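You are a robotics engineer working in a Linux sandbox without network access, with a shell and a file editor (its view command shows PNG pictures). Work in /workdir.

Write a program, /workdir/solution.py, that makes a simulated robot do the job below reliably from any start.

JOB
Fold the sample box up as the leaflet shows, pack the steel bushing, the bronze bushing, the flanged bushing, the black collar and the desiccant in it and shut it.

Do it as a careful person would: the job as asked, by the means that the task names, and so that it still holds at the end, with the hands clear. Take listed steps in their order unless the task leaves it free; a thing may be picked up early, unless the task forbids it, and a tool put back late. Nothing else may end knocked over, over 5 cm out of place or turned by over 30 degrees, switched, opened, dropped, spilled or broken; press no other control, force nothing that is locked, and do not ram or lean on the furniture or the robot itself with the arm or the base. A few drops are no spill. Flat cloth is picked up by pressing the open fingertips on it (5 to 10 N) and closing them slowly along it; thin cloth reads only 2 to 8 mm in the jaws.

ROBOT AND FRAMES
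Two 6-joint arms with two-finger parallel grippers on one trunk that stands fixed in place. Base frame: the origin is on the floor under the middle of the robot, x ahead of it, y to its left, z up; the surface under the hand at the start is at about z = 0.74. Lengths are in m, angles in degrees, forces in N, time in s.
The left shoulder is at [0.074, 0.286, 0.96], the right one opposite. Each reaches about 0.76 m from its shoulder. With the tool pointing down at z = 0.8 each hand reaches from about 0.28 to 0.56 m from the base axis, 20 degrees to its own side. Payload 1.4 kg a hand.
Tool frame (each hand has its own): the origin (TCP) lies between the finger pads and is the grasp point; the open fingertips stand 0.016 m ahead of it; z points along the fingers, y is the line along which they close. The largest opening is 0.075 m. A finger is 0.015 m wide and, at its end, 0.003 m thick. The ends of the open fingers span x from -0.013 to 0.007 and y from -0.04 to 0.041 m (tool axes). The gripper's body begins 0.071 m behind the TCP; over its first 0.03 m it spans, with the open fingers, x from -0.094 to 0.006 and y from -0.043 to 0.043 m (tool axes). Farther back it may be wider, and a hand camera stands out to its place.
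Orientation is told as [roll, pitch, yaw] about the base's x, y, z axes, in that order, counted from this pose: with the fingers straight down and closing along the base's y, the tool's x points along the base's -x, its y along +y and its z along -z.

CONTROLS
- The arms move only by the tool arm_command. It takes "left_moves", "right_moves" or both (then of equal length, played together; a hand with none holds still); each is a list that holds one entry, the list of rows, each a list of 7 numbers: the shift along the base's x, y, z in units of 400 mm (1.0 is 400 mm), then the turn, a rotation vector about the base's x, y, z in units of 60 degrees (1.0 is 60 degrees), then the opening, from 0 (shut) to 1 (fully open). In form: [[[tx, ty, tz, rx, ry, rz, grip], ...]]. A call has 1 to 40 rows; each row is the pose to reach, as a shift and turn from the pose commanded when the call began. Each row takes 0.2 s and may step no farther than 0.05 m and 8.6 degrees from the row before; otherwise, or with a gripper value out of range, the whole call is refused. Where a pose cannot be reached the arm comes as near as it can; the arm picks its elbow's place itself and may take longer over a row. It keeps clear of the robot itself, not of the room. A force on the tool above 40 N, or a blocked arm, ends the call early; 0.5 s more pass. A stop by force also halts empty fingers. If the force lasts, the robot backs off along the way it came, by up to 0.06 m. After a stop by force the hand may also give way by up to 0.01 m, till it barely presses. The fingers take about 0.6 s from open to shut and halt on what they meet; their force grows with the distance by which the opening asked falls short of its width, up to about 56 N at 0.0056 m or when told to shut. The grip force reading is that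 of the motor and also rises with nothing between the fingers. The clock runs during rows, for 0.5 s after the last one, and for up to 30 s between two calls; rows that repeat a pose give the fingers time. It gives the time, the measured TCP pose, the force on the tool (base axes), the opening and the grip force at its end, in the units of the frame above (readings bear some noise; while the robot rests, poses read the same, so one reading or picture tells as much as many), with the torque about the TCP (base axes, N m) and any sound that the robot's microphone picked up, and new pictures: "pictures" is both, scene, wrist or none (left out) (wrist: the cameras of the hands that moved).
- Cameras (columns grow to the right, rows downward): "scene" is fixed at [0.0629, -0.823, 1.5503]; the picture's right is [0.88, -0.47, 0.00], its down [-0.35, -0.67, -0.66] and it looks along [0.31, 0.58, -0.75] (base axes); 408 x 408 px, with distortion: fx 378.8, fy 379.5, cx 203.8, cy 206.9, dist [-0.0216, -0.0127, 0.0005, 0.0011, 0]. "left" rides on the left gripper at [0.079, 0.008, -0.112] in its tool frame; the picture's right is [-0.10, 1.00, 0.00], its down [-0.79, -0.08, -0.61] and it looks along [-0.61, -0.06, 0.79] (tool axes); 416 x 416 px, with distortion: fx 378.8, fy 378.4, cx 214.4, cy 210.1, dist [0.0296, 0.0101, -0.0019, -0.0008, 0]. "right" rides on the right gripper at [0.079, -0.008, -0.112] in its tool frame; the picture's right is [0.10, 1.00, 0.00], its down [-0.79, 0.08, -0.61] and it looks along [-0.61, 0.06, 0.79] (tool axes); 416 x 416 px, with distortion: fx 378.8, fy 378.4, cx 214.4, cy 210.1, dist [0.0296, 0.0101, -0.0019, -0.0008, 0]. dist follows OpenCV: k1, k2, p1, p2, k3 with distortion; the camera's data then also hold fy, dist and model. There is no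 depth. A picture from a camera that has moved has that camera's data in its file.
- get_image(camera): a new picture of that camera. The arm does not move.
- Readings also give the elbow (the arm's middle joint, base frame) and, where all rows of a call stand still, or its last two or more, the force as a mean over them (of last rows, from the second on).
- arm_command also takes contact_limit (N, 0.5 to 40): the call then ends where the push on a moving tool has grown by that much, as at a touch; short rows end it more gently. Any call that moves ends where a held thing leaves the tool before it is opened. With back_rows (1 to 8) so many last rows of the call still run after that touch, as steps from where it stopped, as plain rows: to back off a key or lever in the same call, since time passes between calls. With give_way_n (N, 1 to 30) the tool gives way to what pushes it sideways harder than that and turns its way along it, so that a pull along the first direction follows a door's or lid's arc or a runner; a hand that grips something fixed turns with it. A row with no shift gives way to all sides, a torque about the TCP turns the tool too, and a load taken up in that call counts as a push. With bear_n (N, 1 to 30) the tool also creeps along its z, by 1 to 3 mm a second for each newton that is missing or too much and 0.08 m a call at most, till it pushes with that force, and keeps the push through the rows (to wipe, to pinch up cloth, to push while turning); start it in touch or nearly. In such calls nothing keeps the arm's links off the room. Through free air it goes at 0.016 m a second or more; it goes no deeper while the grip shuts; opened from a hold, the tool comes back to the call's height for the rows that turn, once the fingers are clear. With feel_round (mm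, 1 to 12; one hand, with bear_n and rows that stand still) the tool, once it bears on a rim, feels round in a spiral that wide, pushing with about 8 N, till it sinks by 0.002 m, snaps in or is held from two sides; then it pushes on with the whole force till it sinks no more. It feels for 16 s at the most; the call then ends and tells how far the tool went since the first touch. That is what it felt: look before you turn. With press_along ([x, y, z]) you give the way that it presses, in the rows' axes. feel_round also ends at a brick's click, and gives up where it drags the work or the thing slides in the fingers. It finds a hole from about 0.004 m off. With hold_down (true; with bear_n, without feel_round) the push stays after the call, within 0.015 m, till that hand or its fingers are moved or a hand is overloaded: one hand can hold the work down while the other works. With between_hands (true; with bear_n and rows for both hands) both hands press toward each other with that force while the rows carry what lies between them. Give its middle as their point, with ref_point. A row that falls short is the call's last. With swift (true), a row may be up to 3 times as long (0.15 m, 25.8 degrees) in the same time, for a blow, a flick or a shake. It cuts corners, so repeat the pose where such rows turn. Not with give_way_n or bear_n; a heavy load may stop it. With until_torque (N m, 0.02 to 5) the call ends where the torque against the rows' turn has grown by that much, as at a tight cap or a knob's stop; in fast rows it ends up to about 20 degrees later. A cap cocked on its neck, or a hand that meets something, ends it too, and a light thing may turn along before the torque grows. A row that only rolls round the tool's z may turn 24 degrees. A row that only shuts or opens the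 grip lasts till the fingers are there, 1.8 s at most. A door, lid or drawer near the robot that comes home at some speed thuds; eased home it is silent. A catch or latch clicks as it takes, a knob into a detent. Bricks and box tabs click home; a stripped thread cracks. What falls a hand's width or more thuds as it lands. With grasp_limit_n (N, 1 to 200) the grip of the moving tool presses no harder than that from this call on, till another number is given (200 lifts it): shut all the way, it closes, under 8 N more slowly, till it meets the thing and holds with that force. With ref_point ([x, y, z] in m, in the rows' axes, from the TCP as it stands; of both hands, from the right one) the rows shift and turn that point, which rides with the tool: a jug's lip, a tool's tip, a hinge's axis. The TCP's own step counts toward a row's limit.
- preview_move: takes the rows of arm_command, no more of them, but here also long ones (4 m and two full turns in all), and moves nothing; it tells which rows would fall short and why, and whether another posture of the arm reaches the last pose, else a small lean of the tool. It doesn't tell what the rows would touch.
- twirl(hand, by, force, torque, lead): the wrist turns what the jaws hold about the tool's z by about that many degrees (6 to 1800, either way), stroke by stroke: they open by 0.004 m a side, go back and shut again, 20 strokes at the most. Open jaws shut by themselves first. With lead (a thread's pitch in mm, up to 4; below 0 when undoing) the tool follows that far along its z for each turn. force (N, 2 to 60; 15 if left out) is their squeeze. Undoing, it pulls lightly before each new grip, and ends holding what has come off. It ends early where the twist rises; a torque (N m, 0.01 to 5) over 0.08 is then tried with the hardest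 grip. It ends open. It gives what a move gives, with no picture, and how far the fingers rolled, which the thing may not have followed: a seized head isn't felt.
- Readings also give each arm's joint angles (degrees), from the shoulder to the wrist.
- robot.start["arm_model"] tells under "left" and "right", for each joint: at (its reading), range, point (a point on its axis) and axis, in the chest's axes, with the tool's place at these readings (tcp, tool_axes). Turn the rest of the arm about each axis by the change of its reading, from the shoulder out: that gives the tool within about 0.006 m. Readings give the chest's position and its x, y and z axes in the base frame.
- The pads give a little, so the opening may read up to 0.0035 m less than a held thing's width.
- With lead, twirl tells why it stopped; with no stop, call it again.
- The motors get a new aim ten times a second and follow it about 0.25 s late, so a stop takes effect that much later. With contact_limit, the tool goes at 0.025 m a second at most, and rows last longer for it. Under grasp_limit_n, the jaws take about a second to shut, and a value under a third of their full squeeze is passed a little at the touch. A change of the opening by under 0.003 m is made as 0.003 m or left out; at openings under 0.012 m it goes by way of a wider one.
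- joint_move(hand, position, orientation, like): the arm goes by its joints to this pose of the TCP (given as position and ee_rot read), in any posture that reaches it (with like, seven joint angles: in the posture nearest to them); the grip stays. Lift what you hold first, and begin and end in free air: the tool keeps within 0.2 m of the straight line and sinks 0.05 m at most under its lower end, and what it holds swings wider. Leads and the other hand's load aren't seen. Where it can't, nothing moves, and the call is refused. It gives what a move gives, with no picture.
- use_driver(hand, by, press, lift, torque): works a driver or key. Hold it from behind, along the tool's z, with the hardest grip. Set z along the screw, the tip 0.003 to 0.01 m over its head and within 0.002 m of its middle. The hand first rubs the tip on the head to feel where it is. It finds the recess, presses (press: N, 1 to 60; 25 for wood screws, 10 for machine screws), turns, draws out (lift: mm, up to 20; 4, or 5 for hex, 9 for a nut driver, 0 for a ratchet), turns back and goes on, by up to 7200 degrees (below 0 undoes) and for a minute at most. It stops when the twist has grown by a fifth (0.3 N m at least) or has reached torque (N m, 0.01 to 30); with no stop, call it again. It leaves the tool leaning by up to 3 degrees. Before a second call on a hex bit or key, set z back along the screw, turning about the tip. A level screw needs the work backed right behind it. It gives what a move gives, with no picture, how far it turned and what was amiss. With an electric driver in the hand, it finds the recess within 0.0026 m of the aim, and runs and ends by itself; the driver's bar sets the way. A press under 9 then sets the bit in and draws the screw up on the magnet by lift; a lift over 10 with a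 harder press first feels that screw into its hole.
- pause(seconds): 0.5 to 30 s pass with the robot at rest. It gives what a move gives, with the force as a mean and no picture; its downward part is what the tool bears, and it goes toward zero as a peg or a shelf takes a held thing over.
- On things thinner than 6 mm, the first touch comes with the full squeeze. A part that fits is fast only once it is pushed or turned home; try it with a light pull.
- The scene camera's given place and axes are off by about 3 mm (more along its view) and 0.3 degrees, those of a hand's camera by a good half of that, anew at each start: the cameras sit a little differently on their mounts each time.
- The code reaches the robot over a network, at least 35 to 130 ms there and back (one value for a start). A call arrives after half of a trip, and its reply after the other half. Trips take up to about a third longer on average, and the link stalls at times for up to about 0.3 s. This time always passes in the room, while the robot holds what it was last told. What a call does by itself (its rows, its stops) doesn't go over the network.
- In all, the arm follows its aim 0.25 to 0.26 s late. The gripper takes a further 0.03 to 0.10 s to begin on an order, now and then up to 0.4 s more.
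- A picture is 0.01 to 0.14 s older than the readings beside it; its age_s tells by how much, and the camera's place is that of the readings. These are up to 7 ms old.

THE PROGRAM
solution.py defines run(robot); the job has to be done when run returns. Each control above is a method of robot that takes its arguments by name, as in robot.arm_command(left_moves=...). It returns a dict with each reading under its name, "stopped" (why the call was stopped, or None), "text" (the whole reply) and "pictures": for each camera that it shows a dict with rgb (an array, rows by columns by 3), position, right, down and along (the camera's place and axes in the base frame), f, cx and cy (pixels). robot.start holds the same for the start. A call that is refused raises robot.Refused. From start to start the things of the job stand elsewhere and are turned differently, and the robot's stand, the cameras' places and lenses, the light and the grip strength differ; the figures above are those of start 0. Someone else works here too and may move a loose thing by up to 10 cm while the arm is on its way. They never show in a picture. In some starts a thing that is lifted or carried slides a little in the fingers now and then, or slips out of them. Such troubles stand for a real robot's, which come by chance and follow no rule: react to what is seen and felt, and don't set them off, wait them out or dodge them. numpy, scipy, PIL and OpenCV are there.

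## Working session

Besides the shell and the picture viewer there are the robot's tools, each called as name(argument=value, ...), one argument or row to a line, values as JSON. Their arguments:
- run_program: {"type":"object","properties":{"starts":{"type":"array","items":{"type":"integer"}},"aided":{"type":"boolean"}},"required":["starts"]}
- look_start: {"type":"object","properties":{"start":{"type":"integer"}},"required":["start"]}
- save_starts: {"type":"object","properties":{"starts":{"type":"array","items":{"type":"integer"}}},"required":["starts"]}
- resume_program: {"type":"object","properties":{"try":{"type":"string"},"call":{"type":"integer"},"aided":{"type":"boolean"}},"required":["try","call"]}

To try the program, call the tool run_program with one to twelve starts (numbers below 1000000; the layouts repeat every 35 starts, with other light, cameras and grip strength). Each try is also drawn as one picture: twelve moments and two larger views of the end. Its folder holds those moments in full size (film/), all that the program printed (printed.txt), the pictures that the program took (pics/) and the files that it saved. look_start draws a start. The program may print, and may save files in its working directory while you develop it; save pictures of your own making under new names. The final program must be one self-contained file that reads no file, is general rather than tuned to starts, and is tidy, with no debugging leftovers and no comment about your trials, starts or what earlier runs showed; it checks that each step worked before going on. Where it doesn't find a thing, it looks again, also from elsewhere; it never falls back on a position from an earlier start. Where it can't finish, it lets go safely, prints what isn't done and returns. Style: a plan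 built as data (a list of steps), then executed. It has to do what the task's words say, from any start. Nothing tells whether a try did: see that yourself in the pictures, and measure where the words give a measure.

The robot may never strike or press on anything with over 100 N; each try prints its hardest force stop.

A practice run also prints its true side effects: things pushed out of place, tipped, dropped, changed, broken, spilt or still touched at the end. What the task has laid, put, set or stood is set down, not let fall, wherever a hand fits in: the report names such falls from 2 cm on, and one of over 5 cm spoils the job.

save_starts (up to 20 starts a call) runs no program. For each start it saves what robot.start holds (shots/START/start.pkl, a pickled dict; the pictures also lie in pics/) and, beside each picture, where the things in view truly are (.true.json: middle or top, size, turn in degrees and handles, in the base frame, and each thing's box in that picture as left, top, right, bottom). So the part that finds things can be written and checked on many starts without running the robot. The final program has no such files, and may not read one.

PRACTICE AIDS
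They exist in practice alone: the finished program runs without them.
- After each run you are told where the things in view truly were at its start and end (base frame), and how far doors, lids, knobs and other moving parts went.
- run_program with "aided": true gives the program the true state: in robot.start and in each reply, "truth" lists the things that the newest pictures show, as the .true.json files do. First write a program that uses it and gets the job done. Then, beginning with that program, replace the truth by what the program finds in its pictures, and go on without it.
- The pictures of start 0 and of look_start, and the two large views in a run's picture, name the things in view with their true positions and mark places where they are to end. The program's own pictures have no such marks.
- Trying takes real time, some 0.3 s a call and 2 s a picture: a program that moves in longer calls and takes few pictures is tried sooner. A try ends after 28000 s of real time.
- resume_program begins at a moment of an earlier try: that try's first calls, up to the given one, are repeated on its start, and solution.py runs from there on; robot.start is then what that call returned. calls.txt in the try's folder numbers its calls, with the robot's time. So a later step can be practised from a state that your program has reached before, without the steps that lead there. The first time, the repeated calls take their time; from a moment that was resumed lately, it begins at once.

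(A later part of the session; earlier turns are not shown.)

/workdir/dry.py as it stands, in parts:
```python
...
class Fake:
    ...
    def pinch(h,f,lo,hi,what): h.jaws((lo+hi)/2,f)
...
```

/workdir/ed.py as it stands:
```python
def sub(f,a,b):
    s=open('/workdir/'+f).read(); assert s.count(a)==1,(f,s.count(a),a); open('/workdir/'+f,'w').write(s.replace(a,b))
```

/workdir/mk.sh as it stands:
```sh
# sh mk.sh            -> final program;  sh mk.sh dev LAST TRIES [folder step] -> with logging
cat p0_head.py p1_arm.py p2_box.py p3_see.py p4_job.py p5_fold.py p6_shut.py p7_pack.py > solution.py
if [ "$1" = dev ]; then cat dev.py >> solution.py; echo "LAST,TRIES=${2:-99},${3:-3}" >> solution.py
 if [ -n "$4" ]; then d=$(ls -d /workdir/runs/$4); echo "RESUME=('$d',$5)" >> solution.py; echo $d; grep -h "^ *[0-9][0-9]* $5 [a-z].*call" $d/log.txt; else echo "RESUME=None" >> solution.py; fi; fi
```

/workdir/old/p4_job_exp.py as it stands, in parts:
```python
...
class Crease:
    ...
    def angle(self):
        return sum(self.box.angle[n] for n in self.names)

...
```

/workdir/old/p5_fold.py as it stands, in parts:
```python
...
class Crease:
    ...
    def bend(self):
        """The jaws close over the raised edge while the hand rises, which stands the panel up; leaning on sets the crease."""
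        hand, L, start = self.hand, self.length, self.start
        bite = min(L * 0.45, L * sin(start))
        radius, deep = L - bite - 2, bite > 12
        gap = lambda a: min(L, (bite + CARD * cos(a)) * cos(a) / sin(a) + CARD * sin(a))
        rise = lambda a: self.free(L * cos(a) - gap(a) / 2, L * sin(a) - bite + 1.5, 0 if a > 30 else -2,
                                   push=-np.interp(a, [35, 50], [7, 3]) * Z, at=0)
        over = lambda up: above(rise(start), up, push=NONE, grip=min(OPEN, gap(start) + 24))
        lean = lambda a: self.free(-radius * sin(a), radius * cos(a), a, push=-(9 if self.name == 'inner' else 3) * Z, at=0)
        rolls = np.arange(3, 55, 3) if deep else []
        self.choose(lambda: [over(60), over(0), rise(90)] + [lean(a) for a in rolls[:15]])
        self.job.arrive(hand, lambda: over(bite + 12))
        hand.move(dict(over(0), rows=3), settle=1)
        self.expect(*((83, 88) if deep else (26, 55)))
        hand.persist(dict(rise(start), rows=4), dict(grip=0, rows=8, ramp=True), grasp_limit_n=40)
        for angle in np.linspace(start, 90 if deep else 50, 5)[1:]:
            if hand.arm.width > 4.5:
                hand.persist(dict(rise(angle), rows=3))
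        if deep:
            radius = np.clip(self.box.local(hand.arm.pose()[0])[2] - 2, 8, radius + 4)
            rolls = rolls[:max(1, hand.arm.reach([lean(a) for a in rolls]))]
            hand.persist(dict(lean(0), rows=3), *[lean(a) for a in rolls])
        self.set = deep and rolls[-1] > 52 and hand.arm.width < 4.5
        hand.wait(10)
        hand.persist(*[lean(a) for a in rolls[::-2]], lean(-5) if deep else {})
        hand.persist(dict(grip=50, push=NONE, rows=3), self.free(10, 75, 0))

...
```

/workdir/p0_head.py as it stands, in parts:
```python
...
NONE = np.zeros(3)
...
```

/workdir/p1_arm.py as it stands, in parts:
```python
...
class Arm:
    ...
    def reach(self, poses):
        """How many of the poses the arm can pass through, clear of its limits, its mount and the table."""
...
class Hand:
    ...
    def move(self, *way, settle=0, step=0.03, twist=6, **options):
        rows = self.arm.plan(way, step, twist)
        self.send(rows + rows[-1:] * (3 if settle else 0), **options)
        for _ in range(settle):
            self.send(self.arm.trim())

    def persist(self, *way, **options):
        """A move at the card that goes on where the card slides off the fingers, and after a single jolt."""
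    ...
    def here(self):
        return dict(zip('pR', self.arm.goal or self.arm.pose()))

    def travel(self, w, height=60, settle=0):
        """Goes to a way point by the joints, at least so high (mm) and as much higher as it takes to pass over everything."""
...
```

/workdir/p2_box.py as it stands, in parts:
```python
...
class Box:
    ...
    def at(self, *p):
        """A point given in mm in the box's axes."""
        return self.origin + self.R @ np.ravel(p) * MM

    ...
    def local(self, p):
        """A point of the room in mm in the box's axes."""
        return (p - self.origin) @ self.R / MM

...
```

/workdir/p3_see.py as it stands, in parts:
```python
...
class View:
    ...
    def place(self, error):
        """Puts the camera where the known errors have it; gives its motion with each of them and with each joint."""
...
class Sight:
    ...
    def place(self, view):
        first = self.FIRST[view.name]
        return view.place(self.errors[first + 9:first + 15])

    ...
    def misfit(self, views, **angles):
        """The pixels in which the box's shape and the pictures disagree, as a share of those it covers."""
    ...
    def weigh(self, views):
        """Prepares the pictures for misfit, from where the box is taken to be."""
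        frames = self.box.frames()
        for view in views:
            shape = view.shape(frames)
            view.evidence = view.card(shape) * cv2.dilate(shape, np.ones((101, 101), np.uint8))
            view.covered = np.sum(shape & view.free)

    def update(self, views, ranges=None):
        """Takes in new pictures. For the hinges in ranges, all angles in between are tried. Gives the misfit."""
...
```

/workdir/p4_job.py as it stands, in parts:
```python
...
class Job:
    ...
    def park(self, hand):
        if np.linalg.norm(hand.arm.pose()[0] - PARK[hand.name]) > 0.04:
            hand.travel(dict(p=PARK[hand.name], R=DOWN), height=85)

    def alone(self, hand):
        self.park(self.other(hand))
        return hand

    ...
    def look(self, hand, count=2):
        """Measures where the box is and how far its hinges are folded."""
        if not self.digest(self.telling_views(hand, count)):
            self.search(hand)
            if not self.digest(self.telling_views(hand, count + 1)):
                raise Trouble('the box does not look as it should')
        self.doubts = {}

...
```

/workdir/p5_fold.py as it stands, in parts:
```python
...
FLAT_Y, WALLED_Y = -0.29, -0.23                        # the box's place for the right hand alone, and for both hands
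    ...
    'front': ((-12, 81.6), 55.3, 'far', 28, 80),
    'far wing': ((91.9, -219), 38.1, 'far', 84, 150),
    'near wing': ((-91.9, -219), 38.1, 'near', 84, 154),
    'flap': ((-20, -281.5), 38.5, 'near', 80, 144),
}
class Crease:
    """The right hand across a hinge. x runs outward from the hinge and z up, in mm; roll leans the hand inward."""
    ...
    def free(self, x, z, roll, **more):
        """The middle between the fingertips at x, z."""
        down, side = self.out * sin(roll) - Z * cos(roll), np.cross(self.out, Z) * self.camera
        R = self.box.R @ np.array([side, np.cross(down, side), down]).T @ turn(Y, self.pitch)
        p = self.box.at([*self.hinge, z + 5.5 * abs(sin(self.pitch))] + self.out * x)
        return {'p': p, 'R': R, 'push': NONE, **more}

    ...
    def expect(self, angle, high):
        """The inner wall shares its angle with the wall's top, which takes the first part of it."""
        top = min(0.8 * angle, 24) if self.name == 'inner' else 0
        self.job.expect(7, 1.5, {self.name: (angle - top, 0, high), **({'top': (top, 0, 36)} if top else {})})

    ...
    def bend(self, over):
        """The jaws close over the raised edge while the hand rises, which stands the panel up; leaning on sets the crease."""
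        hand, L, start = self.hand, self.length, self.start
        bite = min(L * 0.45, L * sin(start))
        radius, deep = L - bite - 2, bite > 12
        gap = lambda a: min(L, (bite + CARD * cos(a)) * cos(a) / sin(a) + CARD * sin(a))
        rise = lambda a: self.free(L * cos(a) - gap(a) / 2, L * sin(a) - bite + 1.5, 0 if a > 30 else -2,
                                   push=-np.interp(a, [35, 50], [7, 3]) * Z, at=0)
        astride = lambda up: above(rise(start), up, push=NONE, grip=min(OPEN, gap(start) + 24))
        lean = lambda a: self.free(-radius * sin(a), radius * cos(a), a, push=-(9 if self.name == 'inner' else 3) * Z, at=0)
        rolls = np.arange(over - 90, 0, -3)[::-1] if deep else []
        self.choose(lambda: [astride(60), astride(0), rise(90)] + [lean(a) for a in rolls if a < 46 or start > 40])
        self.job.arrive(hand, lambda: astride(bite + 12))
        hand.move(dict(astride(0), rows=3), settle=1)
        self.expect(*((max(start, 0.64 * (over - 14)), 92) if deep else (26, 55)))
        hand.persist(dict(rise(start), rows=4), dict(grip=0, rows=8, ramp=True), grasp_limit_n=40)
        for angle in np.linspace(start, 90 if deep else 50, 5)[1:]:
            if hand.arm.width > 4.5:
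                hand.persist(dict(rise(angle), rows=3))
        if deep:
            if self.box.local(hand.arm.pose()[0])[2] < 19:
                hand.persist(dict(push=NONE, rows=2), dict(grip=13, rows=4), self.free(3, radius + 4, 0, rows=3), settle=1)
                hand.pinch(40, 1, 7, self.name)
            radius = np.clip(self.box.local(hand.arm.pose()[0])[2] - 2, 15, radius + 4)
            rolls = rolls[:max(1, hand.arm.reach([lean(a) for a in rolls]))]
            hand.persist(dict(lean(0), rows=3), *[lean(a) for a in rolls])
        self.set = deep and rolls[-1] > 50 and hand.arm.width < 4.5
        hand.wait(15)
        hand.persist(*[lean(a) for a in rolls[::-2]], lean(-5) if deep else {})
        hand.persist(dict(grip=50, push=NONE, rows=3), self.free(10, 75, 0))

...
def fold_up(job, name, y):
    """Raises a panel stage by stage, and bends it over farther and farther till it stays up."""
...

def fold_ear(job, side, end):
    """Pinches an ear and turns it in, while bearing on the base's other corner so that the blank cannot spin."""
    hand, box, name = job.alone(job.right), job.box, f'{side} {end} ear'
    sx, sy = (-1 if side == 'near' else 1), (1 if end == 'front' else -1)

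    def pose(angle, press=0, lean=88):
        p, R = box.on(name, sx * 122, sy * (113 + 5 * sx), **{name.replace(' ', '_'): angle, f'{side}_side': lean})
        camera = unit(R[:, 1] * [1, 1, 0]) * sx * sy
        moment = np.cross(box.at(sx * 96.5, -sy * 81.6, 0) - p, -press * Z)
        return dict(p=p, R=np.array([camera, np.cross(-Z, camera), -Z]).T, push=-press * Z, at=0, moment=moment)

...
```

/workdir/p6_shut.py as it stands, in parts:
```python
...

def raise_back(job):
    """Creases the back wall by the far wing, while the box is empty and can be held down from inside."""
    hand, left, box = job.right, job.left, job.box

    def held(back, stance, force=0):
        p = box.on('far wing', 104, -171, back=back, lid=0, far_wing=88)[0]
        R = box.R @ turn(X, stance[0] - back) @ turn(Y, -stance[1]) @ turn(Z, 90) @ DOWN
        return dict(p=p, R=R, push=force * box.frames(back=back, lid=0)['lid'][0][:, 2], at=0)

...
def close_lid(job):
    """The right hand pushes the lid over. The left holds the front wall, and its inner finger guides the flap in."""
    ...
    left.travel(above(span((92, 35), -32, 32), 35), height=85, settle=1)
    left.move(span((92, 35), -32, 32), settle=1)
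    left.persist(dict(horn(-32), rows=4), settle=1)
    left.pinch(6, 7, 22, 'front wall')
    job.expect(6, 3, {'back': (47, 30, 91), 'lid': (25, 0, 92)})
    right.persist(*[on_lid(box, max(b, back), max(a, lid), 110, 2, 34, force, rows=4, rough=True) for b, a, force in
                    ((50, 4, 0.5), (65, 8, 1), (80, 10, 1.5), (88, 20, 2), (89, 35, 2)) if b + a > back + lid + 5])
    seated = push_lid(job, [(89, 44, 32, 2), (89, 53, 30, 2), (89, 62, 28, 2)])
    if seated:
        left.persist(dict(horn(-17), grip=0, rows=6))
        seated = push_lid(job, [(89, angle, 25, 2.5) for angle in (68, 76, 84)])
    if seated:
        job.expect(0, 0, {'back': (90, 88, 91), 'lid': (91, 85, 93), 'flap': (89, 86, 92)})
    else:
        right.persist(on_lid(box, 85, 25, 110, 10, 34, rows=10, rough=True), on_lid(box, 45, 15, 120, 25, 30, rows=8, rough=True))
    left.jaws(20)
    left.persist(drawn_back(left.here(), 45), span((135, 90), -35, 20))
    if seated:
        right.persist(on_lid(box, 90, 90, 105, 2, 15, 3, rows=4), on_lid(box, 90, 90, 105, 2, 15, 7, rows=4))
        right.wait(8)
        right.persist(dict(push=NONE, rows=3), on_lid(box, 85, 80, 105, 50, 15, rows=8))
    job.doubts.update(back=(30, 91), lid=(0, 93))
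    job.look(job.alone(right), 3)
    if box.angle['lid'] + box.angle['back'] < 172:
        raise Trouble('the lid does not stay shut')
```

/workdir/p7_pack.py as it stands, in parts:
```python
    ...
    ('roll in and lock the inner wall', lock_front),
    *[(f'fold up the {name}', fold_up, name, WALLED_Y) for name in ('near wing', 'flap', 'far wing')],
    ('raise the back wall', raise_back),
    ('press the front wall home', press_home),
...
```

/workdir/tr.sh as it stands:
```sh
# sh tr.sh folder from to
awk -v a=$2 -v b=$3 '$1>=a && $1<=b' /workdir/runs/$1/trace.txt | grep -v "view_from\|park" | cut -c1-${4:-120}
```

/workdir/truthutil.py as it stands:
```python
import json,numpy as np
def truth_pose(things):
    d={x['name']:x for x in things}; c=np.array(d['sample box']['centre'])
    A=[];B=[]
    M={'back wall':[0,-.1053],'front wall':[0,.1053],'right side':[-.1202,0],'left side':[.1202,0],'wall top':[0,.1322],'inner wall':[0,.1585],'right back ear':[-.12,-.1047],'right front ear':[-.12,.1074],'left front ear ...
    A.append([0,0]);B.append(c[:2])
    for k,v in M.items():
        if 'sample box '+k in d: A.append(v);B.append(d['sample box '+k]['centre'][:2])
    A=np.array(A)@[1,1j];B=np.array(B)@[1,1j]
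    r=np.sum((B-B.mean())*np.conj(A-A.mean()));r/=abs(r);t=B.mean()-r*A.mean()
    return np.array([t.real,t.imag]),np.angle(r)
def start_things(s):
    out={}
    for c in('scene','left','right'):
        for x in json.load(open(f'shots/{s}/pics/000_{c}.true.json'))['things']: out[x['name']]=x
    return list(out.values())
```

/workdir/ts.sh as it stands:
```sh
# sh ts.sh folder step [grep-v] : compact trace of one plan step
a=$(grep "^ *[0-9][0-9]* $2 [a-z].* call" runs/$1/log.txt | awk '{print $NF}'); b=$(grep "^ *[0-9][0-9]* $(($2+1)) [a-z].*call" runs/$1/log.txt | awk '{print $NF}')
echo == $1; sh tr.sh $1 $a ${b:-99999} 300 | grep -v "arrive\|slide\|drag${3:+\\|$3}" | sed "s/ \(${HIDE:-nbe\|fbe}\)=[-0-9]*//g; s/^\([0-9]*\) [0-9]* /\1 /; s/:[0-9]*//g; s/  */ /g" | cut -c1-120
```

```bash
cd /workdir; for f in runs/0[5-9]*; do if grep -q close_lid $f/trace.txt 2>/dev/null; then echo $f $(grep -h "close_lid" $f/trace.txt | head -1 | grep -o " \(fl\|nw\|fw\)=[0-9]*" | tr -d '\n') "->" $(grep -h " r close_lid" $f/trace.txt | tail -1 | grep -o " \(bk\|lid\|fl\|nw\|fw\)=[0-9]*" | tr -d '\n') $(grep -c "close_lid.*travel.*" $f/trace.txt) $(tail -1 $f/printed.txt | grep -o " \(bk\|lid\)=[0-9]*"| tr -d '\n'); fi; done; for f in 094_start0 094_start4 094_start19 094_start43; do HIDE='ns\|fs\|nfe\|ffe\|nbe\|fbe\|fr\|top\|in' sh ts.sh $f 15 | grep -A3 "sweep/bear" | cut -c1-90; done; HIDE='ns\|fs\|nfe\|ffe\|nbe\|fbe\|fr\|top\|in' sh ts.sh 095_start4 16 | grep "w2\|w50\|w49"|tail -8;  HIDE='ns\|fs\|nfe\|ffe\|nbe\|fbe\|fr\|top\|in' sh ts.sh 095_start4 17 | grep "w2\.\|w50\|w49" | tail -8; grep -n "nw=85" runs/094_start0/trace.txt | head -1 | cut -c1-100
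```

```text
runs/086_start18 fl=85 nw=81 fw=86 -> bk=40 lid=42 fl=85 nw=76 fw=86 3 bk=34 lid=20
runs/086_start22 fl=86 nw=81 fw=85 -> bk=41 lid=42 fl=86 nw=76 fw=85 6 bk=47 lid=22
runs/088_start18 fl=86 nw=86 fw=84 -> bk=90 lid=93 fl=87 nw=88 fw=87 3 bk=87 lid=92
runs/090_start2 fl=83 nw=83 fw=82 -> bk=90 lid=93 fl=88 nw=88 fw=82 3 bk=90 lid=93
runs/090_start34 fl=83 nw=83 fw=86 -> bk=90 lid=92 fl=88 nw=88 fw=87 3 bk=90 lid=92
runs/094_start0 fl=85 nw=84 fw=87 -> bk=90 lid=92 fl=92 nw=88 fw=87 3 bk=90 lid=92
runs/095_start4 fl=85 nw=90 fw=88 -> bk=90 lid=61 fl=87 nw=90 fw=88 3 bk=36 lid=52
766 r sweep/bear [ -79 -198 26] w74.9 g0 [-1 1 28] |381 -232 1.4 0| nw=80
767 r sweep [ -42 -204 34] w24.7 g0 [-3 -1 26] |380 -233 1.2 0| nw=151
769 r sweep [ -67 -208 87] w74.9 g0 [1 1 0] |380 -233 1.2 0| nw=90
599 r sweep/bear [ -82 -213 20] w74.7 g0 [ 0 -1 24] |386 -241 0.5 0| nw=68
600 r sweep [ -45 -215 23] w23.7 g0 [-4 0 25] |386 -241 0.3 0| nw=153
602 r sweep [ -71 -221 86] w75.0 g0 [0 1 0] |386 -241 0.3 0| nw=91
615 r sweep/bear [ -79 -217 21] w74.4 g0 [ 0 0 25] |426 -230 1.5 0| nw=68
616 r sweep [ -44 -217 22] w25.1 g0 [-3 0 25] |426 -231 1.5 0| nw=151
618 r sweep [ -67 -222 85] w75.0 g0 [0 0 0] |426 -230 1.5 0| nw=90
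824 r pinch/jaws [ -13 -269 42] w2.3 g33 [ 5 -2 0] |384 -227 1.5 0| bk=3 lid=4 fl=81 nw=90
827 r bend [ -16 -274 31] w2.3 g29 [-3 2 1] |385 -232 0.6 0| fl=83 nw=90
828 r bend [ -9 -279 95] w50.5 g0 [0 0 0] |382 -228 0.9 0| fl=78 nw=90
839 r bend [ -21 -269 32] w2.3 g34 [0 0 4] |380 -228 1.2 0| fl=88 nw=90
842 r pinch/jaws [ -14 -272 41] w2.3 g54 [-1 -1 0] |381 -233 1.0 0| fl=90 nw=90
843 r bend [ -12 -247 20] w2.3 g34 [-1 1 6] |380 -230 1.6 0| fl=144 nw=90
845 r bend [ -13 -273 41] w2.3 g34 [-3 2 6] |381 -231 1.4 0| fl=85 nw=90
846 r bend [ -7 -280 94] w50.5 g0 [0 0 0] |381 -231 1.4 0| fl=85 nw=90
942 r bend [ 102 -208 19] w2.3 g33 [1 0 4] |361 -226 1.4 0| fl=85 nw=90 fw=87
945 r pinch/jaws [ 97 -213 38] w2.3 g33 [ 6 -2 0] |361 -230 0.6 6| fl=85 nw=90 fw=84
948 r bend [ 101 -209 28] w2.3 g28 [-5 0 1] |363 -228 0.6 2| fl=85 nw=90 fw=84
949 r bend [ 108 -213 94] w49.8 g0 [4 0 2] |357 -227 0.3 0| fl=85 nw=90 fw=82
961 r bend [ 94 -209 27] w2.3 g33 [0 0 3] |357 -227 0.0 0| fl=85 nw=90 fw=89
965 r bend [ 72 -211 6] w2.3 g33 [ 0 -1 6] |362 -225 0.3 0| fl=85 nw=90 fw=147
967 r bend [ 110 -211 40] w2.3 g33 [-5 1 5] |370 -227 0.8 0| fl=85 nw=90 fw=88
968 r bend [ 109 -210 93] w49.8 g0 [ 5 -1 1] |370 -227 0.8 0| fl=85 nw=90 fw=87
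472:634 1732 r bend:1215 [ -92 -217   45] w2.3 g29 [-1  2  4] |384 -229 0.3 0| fr=89 top=89 in=90 ns
```

```bash
cd /workdir; for f in 094_start0 094_start19 094_start43 090_start2 090_start34 090_start43; do echo == $f; awk '{n=""; for(i=1;i<=NF;i++) if($i~/^nw=/) n=substr($i,4); if(n!="" ){ if(up && (n-p>1.5||p-n>1.5)) print $1,$3,$4,p"->"n; if(n>130) seen=1; if(seen&&n<95) up=1; p=n}}' runs/$f/trace.txt | head -12; done
```

```text
== 094_start0
612 r prise:1154 18->23
613 r prise:1154 23->28
614 r prise:1154 28->33
615 r prise:1154 33->39
617 r prise:1159 39->17
628 r bend:1205 17->27
629 r bend:1208 27->35
630 r bend:1208 35->53
631 r bend:1208 53->69
632 r bend:1208 69->84
635 r bend:1216 85->49
646 r bend:1205 49->86
== 094_start19
547 r prise:1154 14->20
548 r prise:1154 20->26
549 r prise:1154 26->32
550 r prise:1154 32->38
551 r prise:1154 38->40
553 r prise:1159 40->19
564 r bend:1205 19->38
565 r bend:1208 38->63
566 r bend:1208 63->83
569 r bend:1216 84->49
580 r bend:1205 49->65
581 r bend:1205 65->88
== 094_start43
565 r prise:1154 14->21
566 r prise:1154 21->26
567 r prise:1154 26->32
568 r prise:1154 32->35
569 r prise:1154 35->40
571 r prise:1159 40->19
583 r bend:1205 19->36
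584 r bend:1208 36->57
585 r bend:1208 57->84
588 r bend:1216 85->49
599 r bend:1205 49->88
600 r bend:1212 88->116
== 090_start2
568 r prise:1136 14->20
569 r prise:1136 20->25
570 r prise:1136 25->31
571 r prise:1136 31->37
572 r prise:1136 37->40
573 r prise:1139 40->15
584 r bend:1185 15->28
585 r bend:1188 28->42
586 r bend:1188 42->61
587 r bend:1188 61->84
590 r bend:1196 84->49
602 r bend:1185 49->79
== 090_start34
523 r prise:1136 18->24
524 r prise:1136 24->28
525 r prise:1136 28->33
526 r prise:1136 33->38
527 r prise:1139 38->16
538 r bend:1185 16->31
539 r bend:1188 31->47
540 r bend:1188 47->83
543 r bend:1196 84->48
556 r bend:1185 48->88
557 r bend:1192 88->141
559 r bend:1195 141->86
== 090_start43
884 r prise:1136 15->21
885 r prise:1136 21->27
886 r prise:1136 27->32
887 r prise:1136 32->35
888 r prise:1136 35->41
889 r prise:1139 41->18
901 r bend:1185 18->34
902 r bend:1188 34->51
903 r bend:1188 51->66
904 r bend:1188 66->84
907 r bend:1196 85->49
918 r bend:1185 49->89
```

```bash
cd /workdir; for f in 094_start0 094_start19 090_start2 090_start34 090_start43; do echo == $f; awk '{n=-1; for(i=1;i<=NF;i++) if($i~/^nw=/) n=substr($i,4)+0; if(n>=0){ if(up && (n-p>1.5||p-n>1.5)) print $1,$3,$4,p"->"n; if(n>130) seen=1; if(seen&&n<95) up=1; p=n}}' runs/$f/trace.txt | head -6; done; grep "^ *[0-9]* 1[5-9] [a-z].*call" runs/094_start0/log.txt
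```

```text
== 094_start0
1220 r close_lid:1482/push_lid:1461 84->86
== 094_start19
== 090_start2
607 r bend:1196 86->83
622 r sweep:1207 82->140
624 r sweep:1210 140->83
1048 r close_lid:1454/push_lid:1433 84->86
== 090_start34
560 r bend:1196 86->84
573 r sweep:1207 84->136
575 r sweep:1210 136->84
988 r close_lid:1454/push_lid:1433 83->86
== 090_start43
922 r bend:1196 86->78
935 r sweep:1207 78->139
937 r sweep:1210 139->83
1579 15 fold up the near wing call 586 
1810 16 fold up the flap call 657 
2819 17 fold up the far wing call 974 
3054 18 raise the back wall call 1057 
3120 19 press the front wall home call 1082 
```

```bash
cd /workdir; python3 - <<'E'
from ed import sub
sub('p5_fold.py','''            if self.box.local(hand.arm.pose()[0])[2] < 19:
                hand.persist(dict(push=NONE, rows=2), dict(grip=13, rows=4), self.free(3, radius + 4, 0, rows=3), settle=1)
                hand.pinch(40, 1, 7, self.name)
            radius = np.clip(self.box.local(hand.arm.pose()[0])[2] - 2, 15, radius + 4)
            rolls = rolls[:max(1, hand.arm.reach([lean(a) for a in rolls]))]
''','''            radius = np.clip(self.box.local(hand.arm.pose()[0])[2] - 2, 8, radius + 4)
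            rolls = rolls[:max(1, hand.arm.reach([lean(a) for a in rolls if a < 28 or radius > 15]))]
''')
sub('p5_fold.py',"push=-np.interp(a, [35, 50], [7, 3]) * Z, at=0)","push=-np.interp(a, [35, 50], [7, 3]) * (start < 44) * Z, at=0)")
sub('p5_fold.py',"'far', 84, 150)","'far', 84, 147)")
sub('p5_fold.py',"'near', 84, 154)","'near', 84, 145)")
sub('p5_fold.py',"'near', 80, 144)","'near', 80, 141)")
sub('p5_fold.py','''def fold_ear(''','''def fold_wing(job, name):
    """The wings' rub on the sides is what holds the lid shut, so one that stays up too far is eased back."""
    fold_up(job, name, WALLED_Y)
    if job.box.angle[name] > 87:
        Crease(job, name).bend(91)
        job.look(job.right)


def fold_ear(''')
sub('p7_pack.py',"""    *[(f'fold up the {name}', fold_up, name, WALLED_Y) for name in ('near wing', 'flap', 'far wing')],
""","""    ('fold up the near wing', fold_wing, 'near wing'),
    ('fold up the flap', fold_up, 'flap', WALLED_Y),
    ('fold up the far wing', fold_up, 'far wing', WALLED_Y),
""")
sub('p5_fold.py','''def fold_wing(job, name):
    """The wings' rub on the sides is what holds the lid shut, so one that stays up too far is eased back."""''','''def fold_wing(job, name):
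    """The wings' rub on the sides is what holds the lid shut, so a wing that stays up too far is eased back."""''')
sub('p6_shut.py','''    if seated:
        job.expect(0, 0, {'back': (90, 88, 91), 'lid': (91, 85, 93), 'flap': (89, 86, 92)})
    else:
''','''    if not seated:
''')
sub('p6_shut.py','''    job.doubts.update(back=(30, 91), lid=(0, 93))
    job.look(job.alone(right), 3)
''','''    right.move(dict(p=box.at(-20, box.local(right.here()['p'])[1], 215), rough=True))
    box.angle.update(back=50, lid=45)
    look_at_lid(job)
''')
sub('p6_shut.py','''def raise_back(job):''','''def look_at_lid(job):
    """The scene camera tells roughly how the lid stands, before a hand goes near to measure it."""
    job.park(job.alone(job.right))
    view, stands = job.view('scene'), [dict(back=back, lid=lid) for back in range(0, 91, 10) for lid in range(0, 91, 10)]
    job.sight.place(view)
    job.sight.weigh([view])
    stand = min(stands, key=lambda angles: job.sight.misfit([view], **angles))
    job.expect(3, 1.5, {name: (angle, angle - 15, min(angle + 15, 93)) for name, angle in stand.items()})
    job.look(job.right, 3)


def raise_back(job):''')
E
grep -n "start < 44" p5_fold.py | cut -c1-80; sh mk.sh dev 99 2 095_start4 26
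```

```text
207:                                   push=-np.interp(a, [35, 50], [7, 3]) * (s
/workdir/runs/095_start4
3149 26 shut the lid call 1187 
```

```bash
cd /workdir; sed -i 's/(start < 44) \* Z/(start < 55) * Z/' p5_fold.py; sh mk.sh dev 99 2 095_start4 26
```

```text
/workdir/runs/095_start4
3149 26 shut the lid call 1187 
```

resume_program(
  try="095_start4",
  call=1187,
  aided=true,
)

```text
start 4: the program ran to its end; ended at 3326 s after 74 calls; force stops 0; side effects: none; picture: runs/096_start4/film.png
truly, at the start (base frame, m): sample box middle [0.405, -0.231, 0.741], turned -151.0 degrees; steel bushing middle [0.456, 0.292, 0.75], turned 147.0 degrees; sample box inside top [0.406, -0.232, 0.743], turned -151.0 degrees; bronze bushing middle [0.408, 0.17, 0.75], turned 95.0 degrees; flanged bushing middle [0.617, -0.09, 0.75], turned -158.0 degrees; black collar middle [0.461, 0.009, 0.748], turned -116.0 degrees; sample box front wall middle [0.354, -0.138, 0.741], turned to -0.0 degrees (shut 90.0, open 0.0); sample box wall top middle [0.341, -0.115, 0.741], turned to -0.0 degrees (shut 90.0, open 0.0); sample box right front ear middle [0.248, -0.194, 0.741], turned to -0.0 degrees (shut 90.0, open 0.0); sample box inner wall middle [0.329, -0.092, 0.741], turned to 0.0 degrees (shut 90.0, open 0.0); sample box right side middle [0.3, -0.288, 0.741], turned to 0.0 degrees (shut 90.0, open 0.0); sample box left front ear middle [0.458, -0.079, 0.741], turned to -0.0 degrees (shut 90.0, open 0.0); sample box left side middle [0.51, -0.173, 0.741], turned to 0.0 degrees (shut 90.0, open 0.0); sample box back wall middle [0.456, -0.323, 0.741], turned to -0.0 degrees (shut 90.0, open 0.0); sample box right back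 ear middle [0.35, -0.38, 0.741], turned to 0.0 degrees (shut 90.0, open 0.0); sample box left back ear middle [0.56, -0.265, 0.741], turned to 0.0 degrees (shut 90.0, open 0.0)
truly, at the end (base frame, m): sample box middle [0.374, -0.214, 0.741], turned -180.0 degrees; steel bushing middle [0.375, -0.187, 0.753], turned 54.0 degrees; bronze bushing middle [0.425, -0.188, 0.753], turned 26.0 degrees; desiccant middle [0.318, -0.188, 0.753], turned 82.0 degrees; sample box right lid wing middle [0.281, -0.28, 0.848], turned to 85.2 degrees (shut 90.0, open 0.0); sample box lid middle [0.375, -0.297, 0.851], turned to 57.2 degrees (shut 90.0, open 0.0); sample box lid flap middle [0.374, -0.253, 0.917], turned to 86.8 degrees (shut 90.0, open 0.0); sample box right back ear middle [0.304, -0.294, 0.765], turned to 86.6 degrees (shut 90.0, open 0.0); sample box back wall middle [0.375, -0.31, 0.76], turned to 53.1 degrees (shut 90.0, open 0.0); sample box right side middle [0.277, -0.215, 0.765], turned to 89.2 degrees (shut 90.0, open 0.0); sample box wall top middle [0.373, -0.136, 0.789], turned to 88.5 degrees (shut 90.0, open 0.0); sample box inner wall middle [0.373, -0.139, 0.766], turned to 90.6 degrees (shut 90.0, open 0.0)
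truly, parts that move: sample box front wall turns from 90 (shut) to 0 (open) degrees: -0 at the start, -0 to 90.5 on the way, 89.4 at the end; sample box wall top turns from 90 (shut) to 0 (open) degrees: -0 at the start, -0 to 90.6 on the way, 88.5 at the end; sample box right front ear turns from 90 (shut) to 0 (open) degrees: -0 at the start, -0 to 90.8 on the way, 89.6 at the end; sample box inner wall turns from 90 (shut) to 0 (open) degrees: 0 at the start, 0 to 93.3 on the way, 90.6 at the end; sample box right side turns from 90 (shut) to 0 (open) degrees: 0 at the start, 0 to 89.4 on the way, 89.2 at the end; sample box left front ear turns from 90 (shut) to 0 (open) degrees: -0 at the start, -0 to -0 on the way, -0 at the end; sample box left side turns from 90 (shut) to 0 (open) degrees: 0 at the start, 0 to 89.6 on the way, 89.4 at the end; sample box back wall turns from 90 (shut) to 0 (open) degrees: -0 at the start, -0.4 to 90.5 on the way, 53.1 at the end
26: the lid does not stay shut
26: the lid does not stay shut
FAILED 26 shut the lid
t3326 cpu6 |374 -214 0.6 0| fr=89 top=88 in=91 bk=53 lid=57 fl=87 ns=89 nfe=90 nbe=87 nw=85 fs=89 ffe=90 fbe=87 fw=84
```

```bash
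cd /workdir; HIDE='ns\|fs\|nfe\|ffe\|nbe\|fbe\|fr\|top\|in' sh ts.sh 096_start4 26 | tail -n +14 | cut -c1-100; grep -v "^ *[0-9]* [0-9]" runs/096_start4/log.txt | cut -c1-160
```

```text
1205 r close_lid/push_lid [-17 6 120] w0.0 g10 [-1 -1 2] |372 -227 -0.5 0| bk=90 lid=61 fl=85 nw=90 
1206 l close_lid [-37 82 59] w10.6 g6 [-4 7 2] |372 -227 -0.3 0| bk=90 lid=61 fl=94 nw=90 fw=88
1207 r close_lid/push_lid [-17 12 108] w0.0 g10 [ 0 -1 4] |372 -227 -0.3 0| bk=90 lid=68 fl=96 nw=90
1208 r close_lid/push_lid [-17 14 96] w0.0 g10 [ 1 -1 5] |372 -227 -0.3 0| bk=90 lid=74 fl=101 nw=90
1209 r close_lid/push_lid [-17 15 80] w0.0 g10 [ 1 -1 4] |372 -227 -0.3 0| bk=89 lid=84 fl=100 nw=90
1210 l close_lid/jaws [-37 85 58] w19.8 g0 [-1 3 1] |372 -227 -0.3 0| bk=88 lid=86 fl=99 nw=90 fw=88
1211 l close_lid [-34 135 110] w19.8 g0 [ 2 -3 -2] |372 -226 -0.4 0| bk=88 lid=87 fl=91 nw=90 fw=88
1212 r close_lid [-18 18 63] w0.0 g10 [-4 0 6] |372 -226 -0.4 0| bk=90 lid=92 fl=88 nw=90 fw=88
1214 r close_lid [-17 -4 142] w0.0 g11 [ 0 1 -2] |372 -226 -0.4 0| bk=80 lid=61 fl=87 nw=90 fw=88
1215 r close_lid [-13 -4 232] w0.0 g10 [ 0 1 -2] |372 -226 -0.3 0| bk=80 lid=56 fl=87 nw=90 fw=88
1236 r close_lid/travel [-19 -94 234] w0.0 g16 [-5 0 -2] |372 -226 -0.4 0| bk=51 lid=56 fl=87 nw=90 
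1237 r close_lid [ -14 -101 177] w0.0 g16 [2 1 1] |372 -226 -0.4 0| bk=51 lid=56 fl=87 nw=90 fw=88
1238 l close_lid/travel [-37 86 94] w31.9 g0 [-1 2 2] |372 -226 -0.4 0| bk=51 lid=56 fl=87 nw=90 fw=
1239 l close_lid/travel [-33 84 96] w31.9 g0 [-2 4 0] |372 -226 -0.4 0| bk=51 lid=56 fl=87 nw=90 fw=
1240 l close_lid [-36 86 56] w31.9 g0 [1 0 2] |372 -226 -0.4 0| bk=51 lid=56 fl=87 nw=90 fw=88
1241 l close_lid [-35 85 58] w31.9 g0 [ 4 -3 -2] |372 -226 -0.4 0| bk=51 lid=56 fl=87 nw=90 fw=88
1242 l close_lid [-35 85 56] w14.4 g4 [0 1 4] |372 -226 -0.4 0| bk=51 lid=56 fl=87 nw=90 fw=88
1243 l close_lid [-35 85 56] w14.4 g4 [-2 2 2] |372 -226 -0.4 0| bk=51 lid=56 fl=87 nw=90 fw=88
1244 l pinch/jaws [-35 85 56] w14.4 g4 [0 1 3] |372 -226 -0.4 0| bk=51 lid=56 fl=87 nw=90 fw=88
1245 r close_lid [-18 -31 152] w0.0 g15 [ -1 -20 23] |375 -216 0.0 0| bk=66 lid=61 fl=87 nw=88 fw=88
1246 r close_lid/push_lid [-17 -30 152] w0.0 g15 [-4 -2 1] |375 -216 0.0 0| bk=67 lid=60 fl=87 nw=86
1247 r close_lid/push_lid [-18 -26 150] w0.0 g15 [ 2 -13 16] |375 -216 0.0 0| bk=69 lid=59 fl=87 nw=
1248 r close_lid [ -11 -193 146] w0.0 g15 [-5 4 0] |375 -216 0.1 0| bk=53 lid=57 fl=87 nw=85 fw=84
1249 l close_lid/jaws [-33 91 56] w20.5 g0 [-1 2 2] |375 -216 0.1 0| bk=53 lid=57 fl=87 nw=85 fw=84
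1250 l close_lid [-31 137 109] w20.5 g0 [ 4 -3 -2] |374 -214 0.6 0| bk=52 lid=57 fl=87 nw=85 fw=84
1251 r close_lid [ 38 -226 208] w0.0 g16 [-3 3 -1] |374 -214 0.6 0| bk=52 lid=57 fl=87 nw=85 fw=84
3161   see#0 r2 mis0.06  d-1,-1,-0.0
3232   see#1 r3 mis0.03  d0,-3,-0.0 at 371,-225,0 bk=51~1/51 lid=56~1/56 nbe=82~3/87
3232   TROUBLE the lid does not stay shut
3261   see#2 r3 mis0.06  d0,0,-0.1
3273   see#3 r2 mis0.01  d0,-1,-0.1 at 371,-225,0 nbe=82~3/87
3321   see#4 r3 mis0.01  d-1,-2,-0.5 at 373,-214,0 bk=52~1/53 lid=60~1/57 nbe=82~2/87 nw=92~1/85
3321   TROUBLE the lid does not stay shut
```

```bash
cd /workdir; sh mk.sh dev 99 3
python3 dry.py 5 6 | tail -3
```

```text
   !! the lid does not stay shut <module>:59/close_lid:216 [-23.   7. 104.  67.  91. -24.]
6 shut the lid TROUBLE the lid does not stay shut
6 done t1457 n532 p65 cpu17
```

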